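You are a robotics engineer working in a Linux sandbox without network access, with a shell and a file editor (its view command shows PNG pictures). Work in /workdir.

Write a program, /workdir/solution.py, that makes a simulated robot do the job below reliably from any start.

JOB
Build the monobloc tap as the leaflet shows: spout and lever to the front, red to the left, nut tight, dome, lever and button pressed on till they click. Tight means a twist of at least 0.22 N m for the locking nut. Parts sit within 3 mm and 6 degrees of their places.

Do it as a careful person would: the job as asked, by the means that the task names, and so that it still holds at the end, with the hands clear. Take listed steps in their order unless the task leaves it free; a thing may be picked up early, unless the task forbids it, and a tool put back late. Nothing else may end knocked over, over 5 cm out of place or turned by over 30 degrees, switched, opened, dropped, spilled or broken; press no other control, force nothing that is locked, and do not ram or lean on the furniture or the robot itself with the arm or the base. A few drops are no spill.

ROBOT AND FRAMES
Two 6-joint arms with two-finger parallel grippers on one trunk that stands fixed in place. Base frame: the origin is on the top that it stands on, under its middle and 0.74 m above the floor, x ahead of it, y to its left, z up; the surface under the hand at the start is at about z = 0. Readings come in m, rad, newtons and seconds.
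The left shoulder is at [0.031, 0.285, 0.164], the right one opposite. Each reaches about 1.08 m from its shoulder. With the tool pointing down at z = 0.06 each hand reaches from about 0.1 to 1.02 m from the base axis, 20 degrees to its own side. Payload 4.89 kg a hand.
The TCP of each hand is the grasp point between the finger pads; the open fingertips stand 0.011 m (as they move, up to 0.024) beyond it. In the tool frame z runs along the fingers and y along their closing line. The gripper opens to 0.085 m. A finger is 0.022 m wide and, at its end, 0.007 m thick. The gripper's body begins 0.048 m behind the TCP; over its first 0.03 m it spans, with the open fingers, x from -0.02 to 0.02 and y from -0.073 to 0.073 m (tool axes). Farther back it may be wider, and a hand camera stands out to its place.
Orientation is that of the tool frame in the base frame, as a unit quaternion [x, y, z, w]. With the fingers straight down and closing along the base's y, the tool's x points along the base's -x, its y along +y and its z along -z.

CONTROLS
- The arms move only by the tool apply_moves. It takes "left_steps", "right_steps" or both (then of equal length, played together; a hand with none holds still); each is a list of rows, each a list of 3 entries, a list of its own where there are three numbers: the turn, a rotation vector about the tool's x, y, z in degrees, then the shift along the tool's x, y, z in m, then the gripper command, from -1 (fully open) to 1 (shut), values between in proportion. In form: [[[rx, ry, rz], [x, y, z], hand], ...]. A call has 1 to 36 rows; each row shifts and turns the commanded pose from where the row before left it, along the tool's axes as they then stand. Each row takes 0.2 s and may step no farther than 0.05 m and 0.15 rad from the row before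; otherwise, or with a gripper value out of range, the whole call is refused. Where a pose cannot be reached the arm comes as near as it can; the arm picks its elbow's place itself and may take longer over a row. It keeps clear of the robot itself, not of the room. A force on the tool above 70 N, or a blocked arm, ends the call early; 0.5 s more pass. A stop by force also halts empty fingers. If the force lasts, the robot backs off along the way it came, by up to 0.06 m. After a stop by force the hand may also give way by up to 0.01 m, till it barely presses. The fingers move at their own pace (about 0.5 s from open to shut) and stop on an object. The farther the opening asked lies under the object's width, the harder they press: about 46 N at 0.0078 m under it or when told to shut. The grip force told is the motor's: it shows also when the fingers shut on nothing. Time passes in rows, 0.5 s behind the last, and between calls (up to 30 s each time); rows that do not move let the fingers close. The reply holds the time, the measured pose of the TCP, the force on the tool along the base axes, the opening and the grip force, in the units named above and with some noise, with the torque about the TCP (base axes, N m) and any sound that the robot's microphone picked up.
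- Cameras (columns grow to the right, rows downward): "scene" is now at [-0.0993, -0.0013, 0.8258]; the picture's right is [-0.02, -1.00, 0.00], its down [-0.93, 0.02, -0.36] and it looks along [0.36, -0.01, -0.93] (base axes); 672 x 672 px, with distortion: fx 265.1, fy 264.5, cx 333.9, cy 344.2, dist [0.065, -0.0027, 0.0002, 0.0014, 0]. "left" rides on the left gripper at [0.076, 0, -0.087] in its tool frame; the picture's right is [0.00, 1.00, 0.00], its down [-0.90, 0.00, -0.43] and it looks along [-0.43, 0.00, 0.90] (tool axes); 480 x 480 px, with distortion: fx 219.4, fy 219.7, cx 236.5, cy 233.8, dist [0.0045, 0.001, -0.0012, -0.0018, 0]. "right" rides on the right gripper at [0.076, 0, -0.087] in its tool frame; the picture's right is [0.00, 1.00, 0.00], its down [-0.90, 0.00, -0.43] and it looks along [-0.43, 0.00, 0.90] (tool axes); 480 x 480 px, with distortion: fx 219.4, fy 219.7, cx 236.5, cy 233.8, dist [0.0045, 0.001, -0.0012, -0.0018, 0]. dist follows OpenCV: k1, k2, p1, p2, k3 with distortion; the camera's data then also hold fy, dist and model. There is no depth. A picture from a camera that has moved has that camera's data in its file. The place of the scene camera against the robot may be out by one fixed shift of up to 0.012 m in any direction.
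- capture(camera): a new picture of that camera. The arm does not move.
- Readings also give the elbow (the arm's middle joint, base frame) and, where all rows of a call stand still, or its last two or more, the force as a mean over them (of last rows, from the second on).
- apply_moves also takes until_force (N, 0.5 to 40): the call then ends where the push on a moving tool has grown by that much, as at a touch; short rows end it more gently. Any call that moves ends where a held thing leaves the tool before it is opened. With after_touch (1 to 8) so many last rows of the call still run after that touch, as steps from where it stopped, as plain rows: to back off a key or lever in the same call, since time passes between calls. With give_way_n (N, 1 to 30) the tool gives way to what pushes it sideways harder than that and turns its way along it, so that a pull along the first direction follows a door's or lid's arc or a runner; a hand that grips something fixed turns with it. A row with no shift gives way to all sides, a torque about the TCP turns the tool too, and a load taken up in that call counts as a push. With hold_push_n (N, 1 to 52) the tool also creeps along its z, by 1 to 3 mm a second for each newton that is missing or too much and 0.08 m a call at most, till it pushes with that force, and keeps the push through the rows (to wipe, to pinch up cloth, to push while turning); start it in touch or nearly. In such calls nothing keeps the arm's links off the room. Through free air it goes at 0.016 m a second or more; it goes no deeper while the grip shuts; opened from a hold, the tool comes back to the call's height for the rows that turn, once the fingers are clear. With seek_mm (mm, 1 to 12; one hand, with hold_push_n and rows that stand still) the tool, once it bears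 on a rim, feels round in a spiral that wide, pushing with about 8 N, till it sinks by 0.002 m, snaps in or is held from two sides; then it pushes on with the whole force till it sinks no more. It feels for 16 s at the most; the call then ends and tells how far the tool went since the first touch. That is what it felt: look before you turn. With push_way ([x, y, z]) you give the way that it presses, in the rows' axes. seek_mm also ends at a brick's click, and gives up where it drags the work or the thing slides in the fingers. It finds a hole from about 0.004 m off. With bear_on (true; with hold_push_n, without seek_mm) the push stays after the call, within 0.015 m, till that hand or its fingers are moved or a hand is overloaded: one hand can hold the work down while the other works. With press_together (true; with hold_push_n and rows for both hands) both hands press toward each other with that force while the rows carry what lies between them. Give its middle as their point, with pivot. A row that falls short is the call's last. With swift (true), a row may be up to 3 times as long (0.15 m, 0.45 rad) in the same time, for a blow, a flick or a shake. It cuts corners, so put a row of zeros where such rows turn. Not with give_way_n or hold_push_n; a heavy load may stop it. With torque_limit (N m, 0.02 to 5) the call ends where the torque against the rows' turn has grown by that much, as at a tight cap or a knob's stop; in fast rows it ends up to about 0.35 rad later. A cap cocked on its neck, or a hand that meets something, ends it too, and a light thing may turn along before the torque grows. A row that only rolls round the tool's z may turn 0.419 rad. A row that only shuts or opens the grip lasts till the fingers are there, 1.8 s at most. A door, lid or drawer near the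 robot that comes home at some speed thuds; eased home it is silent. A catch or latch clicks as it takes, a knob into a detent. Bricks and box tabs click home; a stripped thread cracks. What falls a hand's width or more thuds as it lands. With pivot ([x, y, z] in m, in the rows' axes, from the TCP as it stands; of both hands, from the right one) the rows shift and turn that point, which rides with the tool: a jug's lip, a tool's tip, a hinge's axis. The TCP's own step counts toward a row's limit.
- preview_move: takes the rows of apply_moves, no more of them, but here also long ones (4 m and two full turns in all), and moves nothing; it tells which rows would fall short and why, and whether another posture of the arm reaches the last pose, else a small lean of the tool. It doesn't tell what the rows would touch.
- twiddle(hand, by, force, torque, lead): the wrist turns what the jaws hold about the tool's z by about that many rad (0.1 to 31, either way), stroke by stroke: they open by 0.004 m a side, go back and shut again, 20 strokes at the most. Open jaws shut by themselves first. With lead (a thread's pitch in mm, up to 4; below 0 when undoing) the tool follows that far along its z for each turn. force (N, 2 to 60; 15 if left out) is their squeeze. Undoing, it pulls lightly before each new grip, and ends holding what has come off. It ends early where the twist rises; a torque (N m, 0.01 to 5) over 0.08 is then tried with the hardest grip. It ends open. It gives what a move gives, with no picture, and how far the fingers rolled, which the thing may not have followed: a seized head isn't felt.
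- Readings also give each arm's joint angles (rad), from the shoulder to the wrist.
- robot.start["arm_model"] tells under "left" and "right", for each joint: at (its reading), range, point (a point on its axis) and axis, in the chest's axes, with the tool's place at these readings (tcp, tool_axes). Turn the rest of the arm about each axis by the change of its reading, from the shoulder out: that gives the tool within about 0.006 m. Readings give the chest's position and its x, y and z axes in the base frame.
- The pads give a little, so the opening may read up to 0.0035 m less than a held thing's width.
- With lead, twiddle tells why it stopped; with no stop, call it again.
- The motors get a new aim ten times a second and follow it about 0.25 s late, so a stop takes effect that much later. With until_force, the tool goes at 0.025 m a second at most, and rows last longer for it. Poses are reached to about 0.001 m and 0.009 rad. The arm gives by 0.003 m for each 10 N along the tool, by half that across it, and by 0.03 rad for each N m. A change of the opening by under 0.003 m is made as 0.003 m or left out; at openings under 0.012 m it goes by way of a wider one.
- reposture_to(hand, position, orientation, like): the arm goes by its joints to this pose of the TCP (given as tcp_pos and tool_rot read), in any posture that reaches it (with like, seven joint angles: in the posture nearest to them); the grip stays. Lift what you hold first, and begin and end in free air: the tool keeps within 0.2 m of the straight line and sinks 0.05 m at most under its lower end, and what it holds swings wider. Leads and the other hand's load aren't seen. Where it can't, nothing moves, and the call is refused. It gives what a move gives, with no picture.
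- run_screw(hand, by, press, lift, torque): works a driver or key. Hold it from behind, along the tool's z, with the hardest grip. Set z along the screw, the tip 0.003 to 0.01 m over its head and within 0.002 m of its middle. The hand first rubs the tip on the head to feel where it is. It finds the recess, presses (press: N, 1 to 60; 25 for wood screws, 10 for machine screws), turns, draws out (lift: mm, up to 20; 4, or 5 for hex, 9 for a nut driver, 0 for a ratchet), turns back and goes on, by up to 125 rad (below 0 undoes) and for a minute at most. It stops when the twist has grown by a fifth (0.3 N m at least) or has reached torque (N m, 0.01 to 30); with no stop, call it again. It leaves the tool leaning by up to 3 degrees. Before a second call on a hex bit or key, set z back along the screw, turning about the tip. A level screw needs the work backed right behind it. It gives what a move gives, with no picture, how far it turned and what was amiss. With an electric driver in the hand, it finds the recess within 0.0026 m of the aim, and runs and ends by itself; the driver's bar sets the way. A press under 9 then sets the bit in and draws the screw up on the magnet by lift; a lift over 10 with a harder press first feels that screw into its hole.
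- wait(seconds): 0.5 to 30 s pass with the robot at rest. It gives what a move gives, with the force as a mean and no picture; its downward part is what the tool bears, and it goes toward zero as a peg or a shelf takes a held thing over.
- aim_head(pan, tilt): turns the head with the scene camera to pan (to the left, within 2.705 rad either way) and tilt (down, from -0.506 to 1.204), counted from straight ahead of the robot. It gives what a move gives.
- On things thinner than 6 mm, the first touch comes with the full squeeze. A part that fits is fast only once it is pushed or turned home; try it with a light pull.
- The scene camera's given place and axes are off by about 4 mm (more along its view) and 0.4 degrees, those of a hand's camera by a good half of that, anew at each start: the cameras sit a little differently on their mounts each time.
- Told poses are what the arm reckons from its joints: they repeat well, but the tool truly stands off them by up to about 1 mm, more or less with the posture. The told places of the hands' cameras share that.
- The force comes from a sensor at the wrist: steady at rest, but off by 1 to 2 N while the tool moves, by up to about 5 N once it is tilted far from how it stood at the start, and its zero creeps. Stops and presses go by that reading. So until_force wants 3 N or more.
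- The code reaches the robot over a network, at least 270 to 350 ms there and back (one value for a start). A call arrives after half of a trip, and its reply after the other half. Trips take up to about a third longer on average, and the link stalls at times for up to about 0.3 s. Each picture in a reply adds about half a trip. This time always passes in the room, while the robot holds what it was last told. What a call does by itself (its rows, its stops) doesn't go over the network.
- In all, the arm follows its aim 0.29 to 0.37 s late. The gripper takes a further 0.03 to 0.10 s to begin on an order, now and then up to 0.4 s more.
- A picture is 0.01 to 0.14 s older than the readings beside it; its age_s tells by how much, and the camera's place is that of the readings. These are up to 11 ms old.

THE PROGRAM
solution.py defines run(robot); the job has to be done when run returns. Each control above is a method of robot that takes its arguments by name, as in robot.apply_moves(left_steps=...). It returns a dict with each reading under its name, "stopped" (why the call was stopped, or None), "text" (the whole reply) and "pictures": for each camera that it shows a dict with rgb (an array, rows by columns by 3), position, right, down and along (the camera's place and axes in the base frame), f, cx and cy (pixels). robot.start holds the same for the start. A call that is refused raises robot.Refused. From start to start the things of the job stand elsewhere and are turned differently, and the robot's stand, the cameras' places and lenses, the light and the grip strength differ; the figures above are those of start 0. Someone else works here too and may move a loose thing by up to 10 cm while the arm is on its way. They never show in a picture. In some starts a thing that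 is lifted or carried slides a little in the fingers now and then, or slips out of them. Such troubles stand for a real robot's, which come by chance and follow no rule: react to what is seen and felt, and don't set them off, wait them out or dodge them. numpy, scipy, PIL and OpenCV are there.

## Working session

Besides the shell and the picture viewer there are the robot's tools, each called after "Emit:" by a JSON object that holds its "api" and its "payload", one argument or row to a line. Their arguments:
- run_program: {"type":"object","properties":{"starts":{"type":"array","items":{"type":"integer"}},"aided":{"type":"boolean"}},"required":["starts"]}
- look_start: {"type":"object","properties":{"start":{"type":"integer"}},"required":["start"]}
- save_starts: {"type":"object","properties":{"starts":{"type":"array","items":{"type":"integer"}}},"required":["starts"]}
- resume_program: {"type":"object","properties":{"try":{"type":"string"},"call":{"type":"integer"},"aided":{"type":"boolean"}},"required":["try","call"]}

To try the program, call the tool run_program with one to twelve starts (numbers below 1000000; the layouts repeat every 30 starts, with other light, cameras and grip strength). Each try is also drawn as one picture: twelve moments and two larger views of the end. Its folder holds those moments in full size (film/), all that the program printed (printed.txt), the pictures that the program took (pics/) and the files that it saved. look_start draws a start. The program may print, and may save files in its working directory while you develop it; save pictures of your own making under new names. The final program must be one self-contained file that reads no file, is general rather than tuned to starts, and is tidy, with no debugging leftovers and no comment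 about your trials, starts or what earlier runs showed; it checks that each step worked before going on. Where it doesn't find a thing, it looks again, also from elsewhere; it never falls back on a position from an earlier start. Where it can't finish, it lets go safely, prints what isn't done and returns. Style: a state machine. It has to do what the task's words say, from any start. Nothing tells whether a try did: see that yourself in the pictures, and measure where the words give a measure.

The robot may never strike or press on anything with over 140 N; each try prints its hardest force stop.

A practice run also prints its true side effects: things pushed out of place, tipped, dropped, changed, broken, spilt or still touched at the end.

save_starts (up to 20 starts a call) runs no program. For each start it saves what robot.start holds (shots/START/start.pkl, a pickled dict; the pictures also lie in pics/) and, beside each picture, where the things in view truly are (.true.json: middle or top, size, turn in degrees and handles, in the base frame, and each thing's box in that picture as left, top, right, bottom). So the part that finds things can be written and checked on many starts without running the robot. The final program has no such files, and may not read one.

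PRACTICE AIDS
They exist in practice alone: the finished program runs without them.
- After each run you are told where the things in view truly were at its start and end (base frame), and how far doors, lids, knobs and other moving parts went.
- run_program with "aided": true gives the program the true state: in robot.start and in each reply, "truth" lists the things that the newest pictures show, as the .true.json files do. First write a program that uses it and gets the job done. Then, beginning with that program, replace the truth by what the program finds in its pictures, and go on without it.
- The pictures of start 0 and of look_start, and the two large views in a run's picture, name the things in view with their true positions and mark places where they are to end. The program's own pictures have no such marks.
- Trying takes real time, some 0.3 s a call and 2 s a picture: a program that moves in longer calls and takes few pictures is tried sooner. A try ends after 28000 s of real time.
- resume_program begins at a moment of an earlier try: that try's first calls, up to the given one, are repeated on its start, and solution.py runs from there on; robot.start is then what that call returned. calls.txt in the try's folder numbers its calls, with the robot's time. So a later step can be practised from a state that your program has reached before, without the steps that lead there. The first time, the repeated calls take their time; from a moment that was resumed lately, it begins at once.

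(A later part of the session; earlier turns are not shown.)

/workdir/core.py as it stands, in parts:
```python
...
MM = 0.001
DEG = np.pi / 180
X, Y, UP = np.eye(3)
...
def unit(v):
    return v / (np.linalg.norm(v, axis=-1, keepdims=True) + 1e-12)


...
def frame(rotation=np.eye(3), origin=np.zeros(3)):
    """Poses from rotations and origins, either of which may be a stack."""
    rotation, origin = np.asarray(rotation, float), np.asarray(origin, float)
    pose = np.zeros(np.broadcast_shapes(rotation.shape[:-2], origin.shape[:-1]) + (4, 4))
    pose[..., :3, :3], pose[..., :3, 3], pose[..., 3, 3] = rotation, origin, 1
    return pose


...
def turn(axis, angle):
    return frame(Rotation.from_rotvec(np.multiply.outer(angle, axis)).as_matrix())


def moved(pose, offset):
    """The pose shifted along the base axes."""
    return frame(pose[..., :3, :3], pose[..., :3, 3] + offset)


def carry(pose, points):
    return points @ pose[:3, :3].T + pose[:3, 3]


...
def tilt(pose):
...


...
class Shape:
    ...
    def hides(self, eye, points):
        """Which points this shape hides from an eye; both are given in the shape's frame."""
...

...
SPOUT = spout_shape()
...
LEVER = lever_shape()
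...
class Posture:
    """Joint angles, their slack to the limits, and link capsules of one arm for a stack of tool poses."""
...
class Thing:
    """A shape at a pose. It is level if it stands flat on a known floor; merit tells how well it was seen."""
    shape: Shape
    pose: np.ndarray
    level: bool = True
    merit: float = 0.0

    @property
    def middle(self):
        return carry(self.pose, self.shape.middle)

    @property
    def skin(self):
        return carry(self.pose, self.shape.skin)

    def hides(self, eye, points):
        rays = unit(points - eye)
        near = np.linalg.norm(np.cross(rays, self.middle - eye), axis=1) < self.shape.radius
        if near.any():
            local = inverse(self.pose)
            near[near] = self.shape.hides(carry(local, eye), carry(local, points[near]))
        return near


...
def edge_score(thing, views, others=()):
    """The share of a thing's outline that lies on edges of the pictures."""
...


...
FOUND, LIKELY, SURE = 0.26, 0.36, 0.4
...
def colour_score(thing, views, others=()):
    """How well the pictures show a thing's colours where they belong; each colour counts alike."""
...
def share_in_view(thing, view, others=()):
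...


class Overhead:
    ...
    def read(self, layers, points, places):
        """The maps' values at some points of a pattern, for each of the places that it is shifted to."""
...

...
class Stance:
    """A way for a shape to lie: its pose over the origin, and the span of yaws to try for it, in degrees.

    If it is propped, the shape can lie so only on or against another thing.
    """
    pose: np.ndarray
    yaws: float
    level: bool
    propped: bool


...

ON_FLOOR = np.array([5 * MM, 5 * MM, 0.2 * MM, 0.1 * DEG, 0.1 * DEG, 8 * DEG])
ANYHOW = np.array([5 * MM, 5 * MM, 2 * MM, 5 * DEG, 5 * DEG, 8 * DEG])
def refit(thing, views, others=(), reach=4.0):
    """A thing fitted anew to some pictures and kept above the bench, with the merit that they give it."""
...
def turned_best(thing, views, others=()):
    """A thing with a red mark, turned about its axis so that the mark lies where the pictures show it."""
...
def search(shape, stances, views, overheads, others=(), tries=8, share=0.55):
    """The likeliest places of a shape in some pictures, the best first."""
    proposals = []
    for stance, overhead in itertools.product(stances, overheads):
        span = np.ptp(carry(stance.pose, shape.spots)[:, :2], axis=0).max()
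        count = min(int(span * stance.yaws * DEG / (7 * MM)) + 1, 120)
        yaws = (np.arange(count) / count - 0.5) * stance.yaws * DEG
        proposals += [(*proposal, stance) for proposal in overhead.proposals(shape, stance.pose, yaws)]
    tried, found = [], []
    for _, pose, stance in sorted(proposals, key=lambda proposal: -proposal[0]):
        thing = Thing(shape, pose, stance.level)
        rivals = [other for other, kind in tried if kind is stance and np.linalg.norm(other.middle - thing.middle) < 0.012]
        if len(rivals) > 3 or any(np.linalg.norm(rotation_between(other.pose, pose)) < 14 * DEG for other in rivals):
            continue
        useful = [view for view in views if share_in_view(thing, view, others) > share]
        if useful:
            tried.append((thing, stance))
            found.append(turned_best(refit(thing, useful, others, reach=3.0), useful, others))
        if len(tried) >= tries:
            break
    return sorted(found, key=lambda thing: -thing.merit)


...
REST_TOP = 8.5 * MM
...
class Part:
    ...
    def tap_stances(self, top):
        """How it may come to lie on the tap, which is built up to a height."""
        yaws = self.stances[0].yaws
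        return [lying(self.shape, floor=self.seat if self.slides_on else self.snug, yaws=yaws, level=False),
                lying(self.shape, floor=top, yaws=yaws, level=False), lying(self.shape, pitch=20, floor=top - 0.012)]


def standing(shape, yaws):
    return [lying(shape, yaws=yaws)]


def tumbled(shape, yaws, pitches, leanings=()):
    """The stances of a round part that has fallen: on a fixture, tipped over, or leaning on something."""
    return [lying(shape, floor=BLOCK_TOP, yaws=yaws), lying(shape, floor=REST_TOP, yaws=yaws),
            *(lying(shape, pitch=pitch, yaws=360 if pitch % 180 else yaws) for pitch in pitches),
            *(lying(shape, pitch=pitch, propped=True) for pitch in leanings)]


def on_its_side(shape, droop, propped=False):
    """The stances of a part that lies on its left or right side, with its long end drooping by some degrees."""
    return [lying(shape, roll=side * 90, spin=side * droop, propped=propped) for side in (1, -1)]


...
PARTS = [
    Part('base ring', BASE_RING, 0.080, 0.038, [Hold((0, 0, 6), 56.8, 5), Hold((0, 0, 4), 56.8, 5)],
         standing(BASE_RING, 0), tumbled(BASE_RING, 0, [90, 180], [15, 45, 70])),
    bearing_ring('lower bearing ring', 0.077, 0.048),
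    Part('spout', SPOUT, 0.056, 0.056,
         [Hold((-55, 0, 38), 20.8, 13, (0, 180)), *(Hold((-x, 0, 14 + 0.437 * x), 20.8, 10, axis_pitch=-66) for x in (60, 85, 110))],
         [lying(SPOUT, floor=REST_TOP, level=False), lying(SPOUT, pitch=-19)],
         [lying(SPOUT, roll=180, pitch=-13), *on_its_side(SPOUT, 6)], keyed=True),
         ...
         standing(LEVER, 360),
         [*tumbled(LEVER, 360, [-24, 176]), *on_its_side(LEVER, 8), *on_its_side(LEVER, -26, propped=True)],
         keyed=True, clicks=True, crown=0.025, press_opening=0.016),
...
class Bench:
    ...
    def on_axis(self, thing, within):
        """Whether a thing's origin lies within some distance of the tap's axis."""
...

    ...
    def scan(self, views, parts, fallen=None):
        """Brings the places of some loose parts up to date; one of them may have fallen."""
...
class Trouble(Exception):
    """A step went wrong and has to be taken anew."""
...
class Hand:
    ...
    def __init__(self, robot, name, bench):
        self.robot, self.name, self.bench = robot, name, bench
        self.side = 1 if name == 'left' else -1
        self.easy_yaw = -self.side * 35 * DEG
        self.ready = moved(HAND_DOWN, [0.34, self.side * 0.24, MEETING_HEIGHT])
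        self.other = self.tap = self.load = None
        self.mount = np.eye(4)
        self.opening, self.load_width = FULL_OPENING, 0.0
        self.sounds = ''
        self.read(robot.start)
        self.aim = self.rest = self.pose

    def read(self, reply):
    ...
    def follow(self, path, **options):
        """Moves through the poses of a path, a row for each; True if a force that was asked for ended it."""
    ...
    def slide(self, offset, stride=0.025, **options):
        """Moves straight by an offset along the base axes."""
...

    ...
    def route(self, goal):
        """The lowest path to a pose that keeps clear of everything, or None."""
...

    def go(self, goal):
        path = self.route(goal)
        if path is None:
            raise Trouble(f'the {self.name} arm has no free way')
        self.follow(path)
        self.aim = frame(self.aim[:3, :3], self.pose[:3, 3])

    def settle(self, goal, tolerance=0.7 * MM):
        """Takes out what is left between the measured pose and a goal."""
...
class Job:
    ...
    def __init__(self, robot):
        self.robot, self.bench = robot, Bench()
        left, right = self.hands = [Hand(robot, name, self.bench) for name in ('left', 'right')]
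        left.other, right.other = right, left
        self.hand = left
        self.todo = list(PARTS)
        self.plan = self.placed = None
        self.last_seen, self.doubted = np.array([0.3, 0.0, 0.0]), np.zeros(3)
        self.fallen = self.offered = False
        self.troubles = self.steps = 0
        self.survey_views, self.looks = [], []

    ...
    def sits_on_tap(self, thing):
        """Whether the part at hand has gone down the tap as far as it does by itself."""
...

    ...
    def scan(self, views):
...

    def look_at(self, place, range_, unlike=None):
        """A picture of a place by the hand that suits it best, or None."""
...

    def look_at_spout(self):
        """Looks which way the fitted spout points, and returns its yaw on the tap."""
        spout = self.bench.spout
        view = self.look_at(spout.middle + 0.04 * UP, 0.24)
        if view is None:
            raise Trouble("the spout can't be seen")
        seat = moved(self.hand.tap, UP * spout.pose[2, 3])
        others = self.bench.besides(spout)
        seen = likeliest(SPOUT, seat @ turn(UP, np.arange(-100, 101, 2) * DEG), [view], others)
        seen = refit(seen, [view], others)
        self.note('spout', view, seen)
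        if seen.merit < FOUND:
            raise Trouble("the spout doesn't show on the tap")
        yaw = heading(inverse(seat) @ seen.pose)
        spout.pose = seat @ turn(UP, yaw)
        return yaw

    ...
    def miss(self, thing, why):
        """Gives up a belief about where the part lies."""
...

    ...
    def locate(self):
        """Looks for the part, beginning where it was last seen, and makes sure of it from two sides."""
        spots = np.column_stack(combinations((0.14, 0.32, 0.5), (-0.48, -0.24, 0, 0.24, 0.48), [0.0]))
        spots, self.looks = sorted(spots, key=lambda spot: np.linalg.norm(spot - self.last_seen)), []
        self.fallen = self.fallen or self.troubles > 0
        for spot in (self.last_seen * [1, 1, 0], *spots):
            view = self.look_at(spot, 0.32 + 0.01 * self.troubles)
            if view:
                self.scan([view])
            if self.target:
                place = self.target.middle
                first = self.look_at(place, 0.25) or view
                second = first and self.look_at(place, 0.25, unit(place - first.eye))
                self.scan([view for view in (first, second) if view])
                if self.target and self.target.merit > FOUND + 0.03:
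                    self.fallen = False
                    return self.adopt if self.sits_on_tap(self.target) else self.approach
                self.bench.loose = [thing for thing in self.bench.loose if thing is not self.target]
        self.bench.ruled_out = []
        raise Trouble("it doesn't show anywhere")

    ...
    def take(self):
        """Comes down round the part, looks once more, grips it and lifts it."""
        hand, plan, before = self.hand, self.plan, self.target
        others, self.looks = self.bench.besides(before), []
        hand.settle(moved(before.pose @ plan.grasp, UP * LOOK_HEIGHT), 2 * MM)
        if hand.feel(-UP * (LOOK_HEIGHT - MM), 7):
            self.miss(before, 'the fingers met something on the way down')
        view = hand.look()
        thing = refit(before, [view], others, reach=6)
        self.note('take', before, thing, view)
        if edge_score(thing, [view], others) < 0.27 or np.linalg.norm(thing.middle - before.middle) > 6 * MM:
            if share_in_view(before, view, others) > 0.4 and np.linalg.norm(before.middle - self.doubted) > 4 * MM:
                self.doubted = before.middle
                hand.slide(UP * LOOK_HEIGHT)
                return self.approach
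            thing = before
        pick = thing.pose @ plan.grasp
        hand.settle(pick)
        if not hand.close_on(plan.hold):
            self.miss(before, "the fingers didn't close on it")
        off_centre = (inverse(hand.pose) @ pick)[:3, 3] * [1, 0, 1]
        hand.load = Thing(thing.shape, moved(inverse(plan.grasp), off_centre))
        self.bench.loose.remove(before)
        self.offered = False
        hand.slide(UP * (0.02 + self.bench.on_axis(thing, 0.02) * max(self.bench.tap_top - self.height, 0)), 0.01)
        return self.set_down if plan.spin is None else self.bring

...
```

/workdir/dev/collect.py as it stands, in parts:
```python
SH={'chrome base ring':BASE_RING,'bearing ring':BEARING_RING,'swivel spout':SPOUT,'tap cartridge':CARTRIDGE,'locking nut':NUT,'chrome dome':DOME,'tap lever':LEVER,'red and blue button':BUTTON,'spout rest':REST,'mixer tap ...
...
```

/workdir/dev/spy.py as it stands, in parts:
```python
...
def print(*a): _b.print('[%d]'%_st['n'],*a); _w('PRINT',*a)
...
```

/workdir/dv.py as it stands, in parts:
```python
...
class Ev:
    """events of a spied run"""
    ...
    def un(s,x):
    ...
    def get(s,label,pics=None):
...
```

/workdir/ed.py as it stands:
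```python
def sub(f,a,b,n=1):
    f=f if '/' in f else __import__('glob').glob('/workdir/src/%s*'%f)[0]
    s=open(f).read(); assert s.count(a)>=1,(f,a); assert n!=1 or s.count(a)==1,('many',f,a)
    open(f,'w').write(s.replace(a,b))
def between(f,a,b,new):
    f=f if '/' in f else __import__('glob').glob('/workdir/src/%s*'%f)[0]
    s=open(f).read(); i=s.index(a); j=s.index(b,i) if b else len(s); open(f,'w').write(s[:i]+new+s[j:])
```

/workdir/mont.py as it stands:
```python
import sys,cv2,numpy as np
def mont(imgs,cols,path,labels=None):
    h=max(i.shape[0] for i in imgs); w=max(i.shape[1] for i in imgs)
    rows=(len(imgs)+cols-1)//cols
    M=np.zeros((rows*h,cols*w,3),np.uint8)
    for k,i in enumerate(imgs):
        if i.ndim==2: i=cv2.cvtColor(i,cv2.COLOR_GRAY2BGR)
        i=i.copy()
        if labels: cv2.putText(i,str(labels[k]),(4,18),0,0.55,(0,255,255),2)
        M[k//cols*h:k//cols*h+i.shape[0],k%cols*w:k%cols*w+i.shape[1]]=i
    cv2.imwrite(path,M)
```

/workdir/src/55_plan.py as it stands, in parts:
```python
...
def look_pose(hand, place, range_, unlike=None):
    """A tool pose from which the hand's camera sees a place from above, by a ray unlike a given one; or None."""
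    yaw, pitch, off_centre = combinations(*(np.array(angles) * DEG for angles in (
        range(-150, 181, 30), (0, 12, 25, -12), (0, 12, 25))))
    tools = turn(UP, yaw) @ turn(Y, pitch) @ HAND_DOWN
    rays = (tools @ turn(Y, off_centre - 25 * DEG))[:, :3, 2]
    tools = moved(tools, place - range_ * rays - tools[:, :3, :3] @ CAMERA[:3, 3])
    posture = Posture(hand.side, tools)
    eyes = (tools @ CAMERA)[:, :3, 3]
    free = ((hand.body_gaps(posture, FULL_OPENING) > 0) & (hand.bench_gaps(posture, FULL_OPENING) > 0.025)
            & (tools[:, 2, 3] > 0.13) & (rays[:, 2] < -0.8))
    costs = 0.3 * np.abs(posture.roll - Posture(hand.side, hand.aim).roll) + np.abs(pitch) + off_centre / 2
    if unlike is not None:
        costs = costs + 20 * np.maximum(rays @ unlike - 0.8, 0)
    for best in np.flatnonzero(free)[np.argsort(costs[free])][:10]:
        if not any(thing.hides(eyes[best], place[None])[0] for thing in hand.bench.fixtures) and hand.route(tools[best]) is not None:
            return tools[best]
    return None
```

```bash
cd /workdir && cat > /tmp/t5.py <<'E'
from dv import *
import collections
C=collections.defaultdict(collections.Counter)
for run in sorted(glob.glob('runs/02[0-8]_*')):
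    try: E_=Ev(run[5:])
    except Exception: continue
    seen=set()
    for l,part,pic,a,bench,pose,mount,truth in E_.ev:
        if l!='scan': continue
        for t in truth:
            if t.get('tilt',0)>8 and t['centre'][2]<.09 and t['name'] in SH and t['name']!='leaflet':
                k=(t['name'],round(t['centre'][0],2),round(t['centre'][1],2),round(t['tilt']/5))
                if k not in seen: seen.add(k); C[t['name']][(round(t['tilt']),round(t['centre'][2]/MM))]+=1
for p in PARTS:
    print(p.name,'MODEL',[(round(tilt(s.pose)/DEG),round(Thing(p.shape,s.pose).middle[2]/MM,1),'P' if s.propped else '') for s in p.stances+p.odd_stances if tilt(s.pose)>.1])
    n=[k for k,v in SH.items() if v is p.shape][0]; print('   TRUE',sorted(C[n].items()))
E
./py /tmp/t5.py
```

```text
base ring MODEL [(90, np.float64(28.4), ''), (180, np.float64(5.0), ''), (15, np.float64(12.1), 'P'), (45, np.float64(23.5), 'P'), (70, np.float64(28.3), 'P')]
   TRUE [((54, 26), 2), ((90, 29), 2), ((180, 5), 6), ((180, 43), 2)]
lower bearing ring MODEL [(90, np.float64(25.5), ''), (15, np.float64(10.4), 'P'), (45, np.float64(20.8), 'P'), (70, np.float64(25.2), 'P')]
   TRUE [((11, 9), 1), ((90, 26), 1), ((180, 4), 2), ((180, 52), 3)]
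spout MODEL [(19, np.float64(27.1), ''), (167, np.float64(27.6), ''), (90, np.float64(19.4), ''), (90, np.float64(19.5), '')]
   TRUE [((19, 28), 38), ((22, 28), 1), ((22, 33), 3), ((33, 50), 1), ((90, 19), 25), ((90, 37), 1), ((91, 24), 1), ((93, 58), 1), ((101, 23), 1), ((103, 22), 2), ((106, 22), 1), ((130, 27), 1), ((132, 27), 2), ((167, 26), 3), ((170, 30), 1)]
upper bearing ring MODEL [(90, np.float64(25.5), ''), (15, np.float64(10.4), 'P'), (45, np.float64(20.8), 'P'), (70, np.float64(25.2), 'P')]
   TRUE [((11, 9), 1), ((90, 26), 1), ((180, 4), 2), ((180, 52), 3)]
cartridge MODEL [(45, np.float64(32.8), ''), (90, np.float64(17.4), '')]
   TRUE [((46, 31), 1), ((90, 17), 1), ((90, 18), 9)]
locking nut MODEL [(90, np.float64(23.3), ''), (124, np.float64(20.5), ''), (180, np.float64(13.0), ''), (20, np.float64(20.2), 'P')]
   TRUE [((180, 13), 29)]
dome MODEL [(90, np.float64(26.4), ''), (180, np.float64(17.5), ''), (20, np.float64(25.4), 'P')]
   TRUE [((90, 27), 3), ((180, 18), 8)]
lever MODEL [(24, np.float64(10.6), ''), (176, np.float64(15.4), ''), (90, np.float64(14.8), ''), (90, np.float64(14.7), ''), (90, np.float64(35.1), 'P'), (90, np.float64(35.1), 'P')]
   TRUE [((10, 28), 1), ((88, 38), 2), ((89, 38), 1), ((90, 16), 2), ((114, 39), 1), ((176, 15), 7), ((178, 22), 1)]
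button MODEL [(90, np.float64(8.7), ''), (180, np.float64(4.5), '')]
   TRUE [((90, 9), 3), ((180, 5), 7)]
```

```bash
cd /workdir && cat > /tmp/t6.py <<'E'
from dv import *
import collections
names=[p.name for p in PARTS]
for run in sorted(glob.glob('runs/02[3-8]_*'))[int(sys.argv[1])::2]:
    try: E_=Ev(run[5:])
    except Exception: continue
    for l,part,pic,a,bench,pose,mount,truth in E_.ev:
        if l!='take' or pic>len(E_.files) or len(a)<3: continue
        before,thing=E_.un(a[0]),E_.un(a[1])
        if thing.merit>0.33: 
            T=[t for t in truth if SH.get(t['name']) is thing.shape]
            if not T or min(np.linalg.norm(np.array(t['centre'])-thing.middle) for t in T)<.008: continue
        v=E_.un(a[2]); B=E_.un(bench); others=[o for o in B if not(o.shape is before.shape and np.allclose(o.pose,before.pose))]
        T=[t for t in truth if SH.get(t['name']) is thing.shape]; t=min(T,key=lambda t:np.linalg.norm(np.array(t['centre'])-before.middle),default=None)
        d='?' if t is None else 'd%.0f tilt%.0f/%.0f'%(np.linalg.norm(np.array(t['centre'])-before.middle)/MM,tilt(before.pose)/DEG,t.get('tilt',0))
        print('%-18s m%.2f edge%.2f col%.2f share%.2f before%.2f %s %s %d'%(part.split()[-1] if part!='base ring' else 'base',thing.merit,edge_score(thing,[v],others),colour_score(thing,[v],others),share_in_view(before,v,others),before.merit,d,run[5:],pic))
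E
(timeout 500 ./py /tmp/t6.py 0 > /tmp/o0.txt 2>&1 & timeout 500 ./py /tmp/t6.py 1 > /tmp/o1.txt 2>&1; wait); cat /tmp/o0.txt /tmp/o1.txt | sort; grep -c TAKE runs/02[3-8]*/log.txt | awk -F: '{s+=$2} END{print s}'
```

```text
base               m0.02 edge0.05 col0.10 share1.00 before0.37 d70 tilt0/0 026_start14 26
base               m0.02 edge0.06 col0.10 share1.00 before0.48 d97 tilt0/0 027_start16 21
base               m0.05 edge0.09 col0.18 share1.00 before0.44 d72 tilt0/0 026_start13 16
base               m0.32 edge0.38 col0.81 share0.98 before0.38 d7 tilt69/54 025_start26 21
base               m0.33 edge0.38 col0.83 share0.98 before0.37 d7 tilt69/54 026_start26 21
base               m0.33 edge0.42 col0.69 share0.92 before0.38 d89 tilt34/0 026_start11 24
base               m0.47 edge0.51 col0.90 share1.00 before0.61 d233 tilt0/0 026_start16 12
button             m0.26 edge0.34 col0.71 share1.00 before0.49 ? 027_start13 158
cartridge          m0.02 edge0.06 col0.08 share0.92 before0.66 d84 tilt0/0 027_start17 191
cartridge          m0.02 edge0.08 col0.02 share0.90 before0.59 d82 tilt0/0 024_start7 45
cartridge          m0.14 edge0.21 col0.59 share0.96 before0.44 d12 tilt65/90 025_start9 145
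cartridge          m0.21 edge0.49 col0.26 share0.66 before0.61 ? 023_start106 32
cartridge          m0.30 edge0.53 col0.87 share0.90 before0.37 d1 tilt0/0 026_start13 70
cartridge          m0.32 edge0.46 col0.64 share0.92 before0.49 d1 tilt0/0 025_start26 66
dome               m0.26 edge0.43 col0.46 share1.00 before0.53 d1 tilt180/180 025_start22 207
dome               m0.27 edge0.47 col0.43 share1.00 before0.52 d1 tilt180/180 024_start7 91
lever              m0.21 edge0.24 col0.84 share0.78 before0.28 d25 tilt0/88 027_start25 205
lever              m0.22 edge0.25 col0.86 share0.80 before0.27 d24 tilt0/88 027_start25 207
lever              m0.23 edge0.27 col0.83 share0.88 before0.27 d23 tilt0/88 027_start25 202
lever              m0.25 edge0.33 col0.69 share0.84 before0.29 d23 tilt0/114 027_start25 189
ring               m0.01 edge0.02 col0.06 share1.00 before0.69 d81 tilt0/0 027_start25 23
ring               m0.01 edge0.02 col0.06 share1.00 before0.70 d98 tilt0/0 025_start22 118
ring               m0.01 edge0.03 col0.06 share1.00 before0.68 d68 tilt0/0 025_start9 30
ring               m0.02 edge0.07 col0.06 share1.00 before0.68 ? 023_start107 28
ring               m0.34 edge0.73 col0.29 share0.40 before0.56 d51 tilt15/0 028_start21 93
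spout              m0.12 edge0.17 col0.62 share0.78 before0.28 d41 tilt14/33 028_start16 52
spout              m0.14 edge0.20 col0.63 share0.78 before0.30 d43 tilt15/33 028_start16 54
spout              m0.17 edge0.22 col0.72 share0.26 before0.45 d11 tilt166/19 028_start2 29
spout              m0.20 edge0.22 col0.84 share0.78 before0.29 d8 tilt15/90 027_start17 123
spout              m0.20 edge0.23 col0.85 share0.78 before0.30 d7 tilt16/90 027_start17 121
spout              m0.29 edge0.33 col0.82 share0.94 before0.35 d10 tilt91/129 027_start17 138
spout              m0.31 edge0.38 col0.78 share0.58 before0.42 d7 tilt15/130 025_start24 36
spout              m0.32 edge0.38 col0.79 share0.74 before0.27 d25 tilt26/90 027_start17 86
spout              m0.35 edge0.45 col0.70 share0.52 before0.49 d150 tilt21/167 027_start16 57
spout              m0.36 edge0.42 col0.82 share0.74 before0.40 d16 tilt23/167 027_start16 68
spout              m0.43 edge0.46 col0.91 share0.38 before0.42 d8 tilt93/132 027_start28 35
spout              m0.45 edge0.52 col0.83 share0.78 before0.50 d28 tilt3/167 025_start9 42
spout              m0.52 edge0.55 col0.94 share0.58 before0.35 d15 tilt19/90 026_start16 51
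spout              m0.56 edge0.60 col0.88 share0.78 before0.60 d14 tilt23/170 027_start16 46
514
```

```bash
cd /workdir && cp -r src src_bak_028 && python3 - <<'E'
from ed import *
# stances fitted level and freely
between('35','''    If it is propped, the shape''','''ON_FLOOR = ''','''    It is fitted level, freely, or both ways. If it is propped, the shape can lie so only on or against another thing.
    """
    pose: np.ndarray
    yaws: float
    levels: tuple
    propped: bool


def lying(shape, roll=0, pitch=0, spin=0, floor=0.0, yaws=360, leaning=False):
    """The stance of a shape that is spun and tipped by some degrees and set down on a floor."""
    pose = turn(X, roll * DEG) @ turn(Y, pitch * DEG) @ turn(UP, spin * DEG)
    pose = moved(pose, UP * (floor - carry(pose, shape.skin)[:, 2].min()))
    flat = roll % 180 == pitch % 180 == 0 and shape is not SPOUT
    return Stance(pose, yaws, (False,) if leaning else (True,) if flat else (True, False), leaning or floor > 0)


''')
sub('35','thing = Thing(shape, pose, stance.level)','thing = Thing(shape, pose)')
sub('35','''            found.append(turned_best(refit(thing, useful, others, reach=3.0), useful, others))
''','''            found += [turned_best(refit(Thing(shape, pose, level), useful, others, reach=3.0), useful, others)
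                      for level in stance.levels]
''')
sub('30','It is level if it stands flat on a known floor; merit tells how well it was seen.','It is level if its height and tilt are known from how it rests; merit tells how well it was seen.')
between('40','''        yaws = self.stances[0].yaws
''','''def standing''','''        upright = [lying(self.shape, floor=floor, yaws=self.stances[0].yaws, leaning=True)
                   for floor in (self.seat if self.slides_on else self.snug, top)]
        return upright + [lying(self.shape, pitch=20, floor=top - 0.012, leaning=True)]


''')
sub('40','lying(shape, pitch=pitch, propped=True)','lying(shape, pitch=pitch, leaning=True)')
sub('40','def on_its_side(shape, droop, propped=False):','def on_its_side(shape, droop, leaning=False):')
sub('40','spin=side * droop, propped=propped)','spin=side * droop, leaning=leaning)')
sub('40','on_its_side(LEVER, -26, propped=True)','on_its_side(LEVER, -26, leaning=True)')
sub('40','lying(SPOUT, floor=REST_TOP, level=False)','lying(SPOUT, floor=REST_TOP)')
# look_pose
between('55','''    costs = 0.3 * np.abs(posture.roll - Posture(hand.side, hand.aim).roll) + np.abs(pitch)''','''XXXX''' and None,'''    hidden = np.any([thing.hides(place + MM * UP, eyes) for thing in hand.bench.fixtures], axis=0)
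    costs = 0.3 * np.abs(posture.roll - Posture(hand.side, hand.aim).roll) + np.abs(pitch) + off_centre / 2 + 3 * hidden
    if unlike is not None:
        costs = costs + 20 * np.maximum(rays @ unlike - 0.8, 0)
    return next((tool for tool in tools[free][np.argsort(costs[free])][:10] if hand.route(tool) is not None), None)


''')
# twins
between('60','''    @property
    def target(self):''','''    @property
    def height''','''    @property
    def alikes(self):
        """The loose things that are of the same kind as the part at hand."""
        return [thing for thing in self.bench.loose if thing.shape is self.part.shape]

    @property
    def target(self):
        """Where the part at hand is believed to lie; None as long as it or its twin is missing."""
        if len(self.alikes) < sum(part.shape is self.part.shape for part in self.todo):
            return None
        return min(self.alikes, key=lambda thing: np.linalg.norm(thing.middle - self.last_seen) - self.bench.on_axis(thing, 0.02))

''')
sub('60','''    def look_at_spout(self):''','''    def confirm(self, place):
        """Looks at a place from two sides; True if the part is still known after that."""
        first = self.look_at(place, 0.25)
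        second = first and self.look_at(place, 0.25, unit(place - first.eye))
        self.scan([view for view in (first, second) if view])
        self.bench.loose = [thing for thing in self.bench.loose if thing.merit > FOUND + 0.03 or thing not in self.alikes]
        return self.target is not None

    def look_at_spout(self):''')
between('60','''            if self.target:
                place = self.target.middle''','''        self.bench.ruled_out = []
        raise''','''            places = sorted((thing.middle for thing in self.alikes), key=lambda place: np.linalg.norm(place - spot))
            if self.target and all(map(self.confirm, places)):
                self.fallen = False
                return self.adopt if self.sits_on_tap(self.target) else self.approach
''')
# take gate
between('60','''        if edge_score(thing, [view], others) < 0.27 or''','''        pick = thing.pose @ plan.grasp
        hand.settle(pick)''','''        if share_in_view(before, view, others) < 0.2:
            thing = before
        elif edge_score(thing, [view], others) < 0.25:
            self.miss(before, "it doesn't show between the fingers")
''')
sub('60','''self.last_seen, self.doubted = np.array([0.3, 0.0, 0.0]), np.zeros(3)''','''self.last_seen = np.array([0.3, 0.0, 0.0])''')
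# wary carrying
sub('50','''        self.follow(path)
        self.aim = frame(self.aim[:3, :3], self.pose[:3, 3])''','''        if self.follow(path, **({'until_force': 20} if self.load and self.wary else {})):
            self.aim = self.pose
            raise Trouble('it met something on the way')
        self.aim = frame(self.aim[:3, :3], self.pose[:3, 3])''')
sub('50','''        self.sounds = ''
        self.read(robot.start)''','''        self.sounds, self.wary = '', False
        self.read(robot.start)''')
sub('50','''    def go(self, goal):
''','''    def go(self, goal):
        """Travels to a pose; a wary hand isn't sure how its load sits, and feels its way."""
''')
sub('60','''        self.offered = False
        hand.slide(UP * (0.02''','''        self.offered, hand.wary = False, not thing.level or tilt(thing.pose) > 0.1 and self.troubles > 0
        hand.slide(UP * (0.02''')
E
tail -25 src/55_plan.py; grep -n "level" src/*.py | cut -c1-190
```

```text
    for rest in rests[(gains < 125 * DEG) & ((gains > 25 * DEG) | (rests == 0))]:
        best = best or first_possible(moving(rest), lambda plan: set_down_pose(
            plan.hand, part, plan.hold, plan.grasp, rest, thing.middle, thing) is not None)
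    plans = [] if best else moving(AS_IT_IS)
    return best or first_possible(plans, lambda plan: taking_over(plan.hand, part, plan.hold, plan.grasp), 60) or first_possible(plans)


def look_pose(hand, place, range_, unlike=None):
    """A tool pose from which the hand's camera sees a place from above, by a ray unlike a given one; or None."""
    yaw, pitch, off_centre = combinations(*(np.array(angles) * DEG for angles in (
        range(-150, 181, 30), (0, 12, 25, -12), (0, 12, 25))))
    tools = turn(UP, yaw) @ turn(Y, pitch) @ HAND_DOWN
    rays = (tools @ turn(Y, off_centre - 25 * DEG))[:, :3, 2]
    tools = moved(tools, place - range_ * rays - tools[:, :3, :3] @ CAMERA[:3, 3])
    posture = Posture(hand.side, tools)
    eyes = (tools @ CAMERA)[:, :3, 3]
    free = ((hand.body_gaps(posture, FULL_OPENING) > 0) & (hand.bench_gaps(posture, FULL_OPENING) > 0.025)
            & (tools[:, 2, 3] > 0.13) & (rays[:, 2] < -0.8))
    hidden = np.any([thing.hides(place + MM * UP, eyes) for thing in hand.bench.fixtures], axis=0)
    costs = 0.3 * np.abs(posture.roll - Posture(hand.side, hand.aim).roll) + np.abs(pitch) + off_centre / 2 + 3 * hidden
    if unlike is not None:
        costs = costs + 20 * np.maximum(rays @ unlike - 0.8, 0)
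    return next((tool for tool in tools[free][np.argsort(costs[free])][:10] if hand.route(tool) is not None), None)


src/10_shapes.py:8:    """A level circle, or a regular polygon around it with a flat toward +x."""
src/30_view.py:9:    """A shape at a pose. It is level if its height and tilt are known from how it rests; merit tells how well it was seen."""
src/30_view.py:12:    level: bool = True
src/35_search.py:123:    It is fitted level, freely, or both ways. If it is propped, the shape can lie so only on or against another thing.
src/35_search.py:127:    levels: tuple
src/35_search.py:145:    thing = fit(thing, views, ON_FLOOR if thing.level else ANYHOW, others, reach)
src/35_search.py:173:    rival = refit(Thing(thing.shape, thing.pose @ half_turn, thing.level and thing.shape is not LEVER), views, others)
src/35_search.py:198:            found += [turned_best(refit(Thing(shape, pose, level), useful, others, reach=3.0), useful, others)
src/35_search.py:199:                      for level in stance.levels]
src/40_parts.py:243:            return thing.merit + thing.shape.radius + 0.1 * followed + 0.05 * thing.level + 0.03 * (tilt(thing.pose) < 0.1)
src/60_job.py:300:        self.offered, hand.wary = False, not thing.level or tilt(thing.pose) > 0.1 and self.troubles > 0
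```

```bash
cd /workdir && ls && wc -l src/*.py
```

```text
build.py
col.pkl
core.py
dev
dv.py
ed.py
kin0.py
lg.py
lib0.py
mont.py
pics
py
runs
set.pkl
set2.pkl
shots
sm.py
solution.py
src
src_bak_021
src_bak_023
src_bak_028
start0
v
vis0.py
    93 src/00_head.py
   129 src/10_shapes.py
    47 src/15_models.py
   110 src/20_arm.py
   218 src/30_view.py
   230 src/35_search.py
   255 src/40_parts.py
   195 src/50_hand.py
   196 src/55_plan.py
   509 src/60_job.py
  1982 total
```

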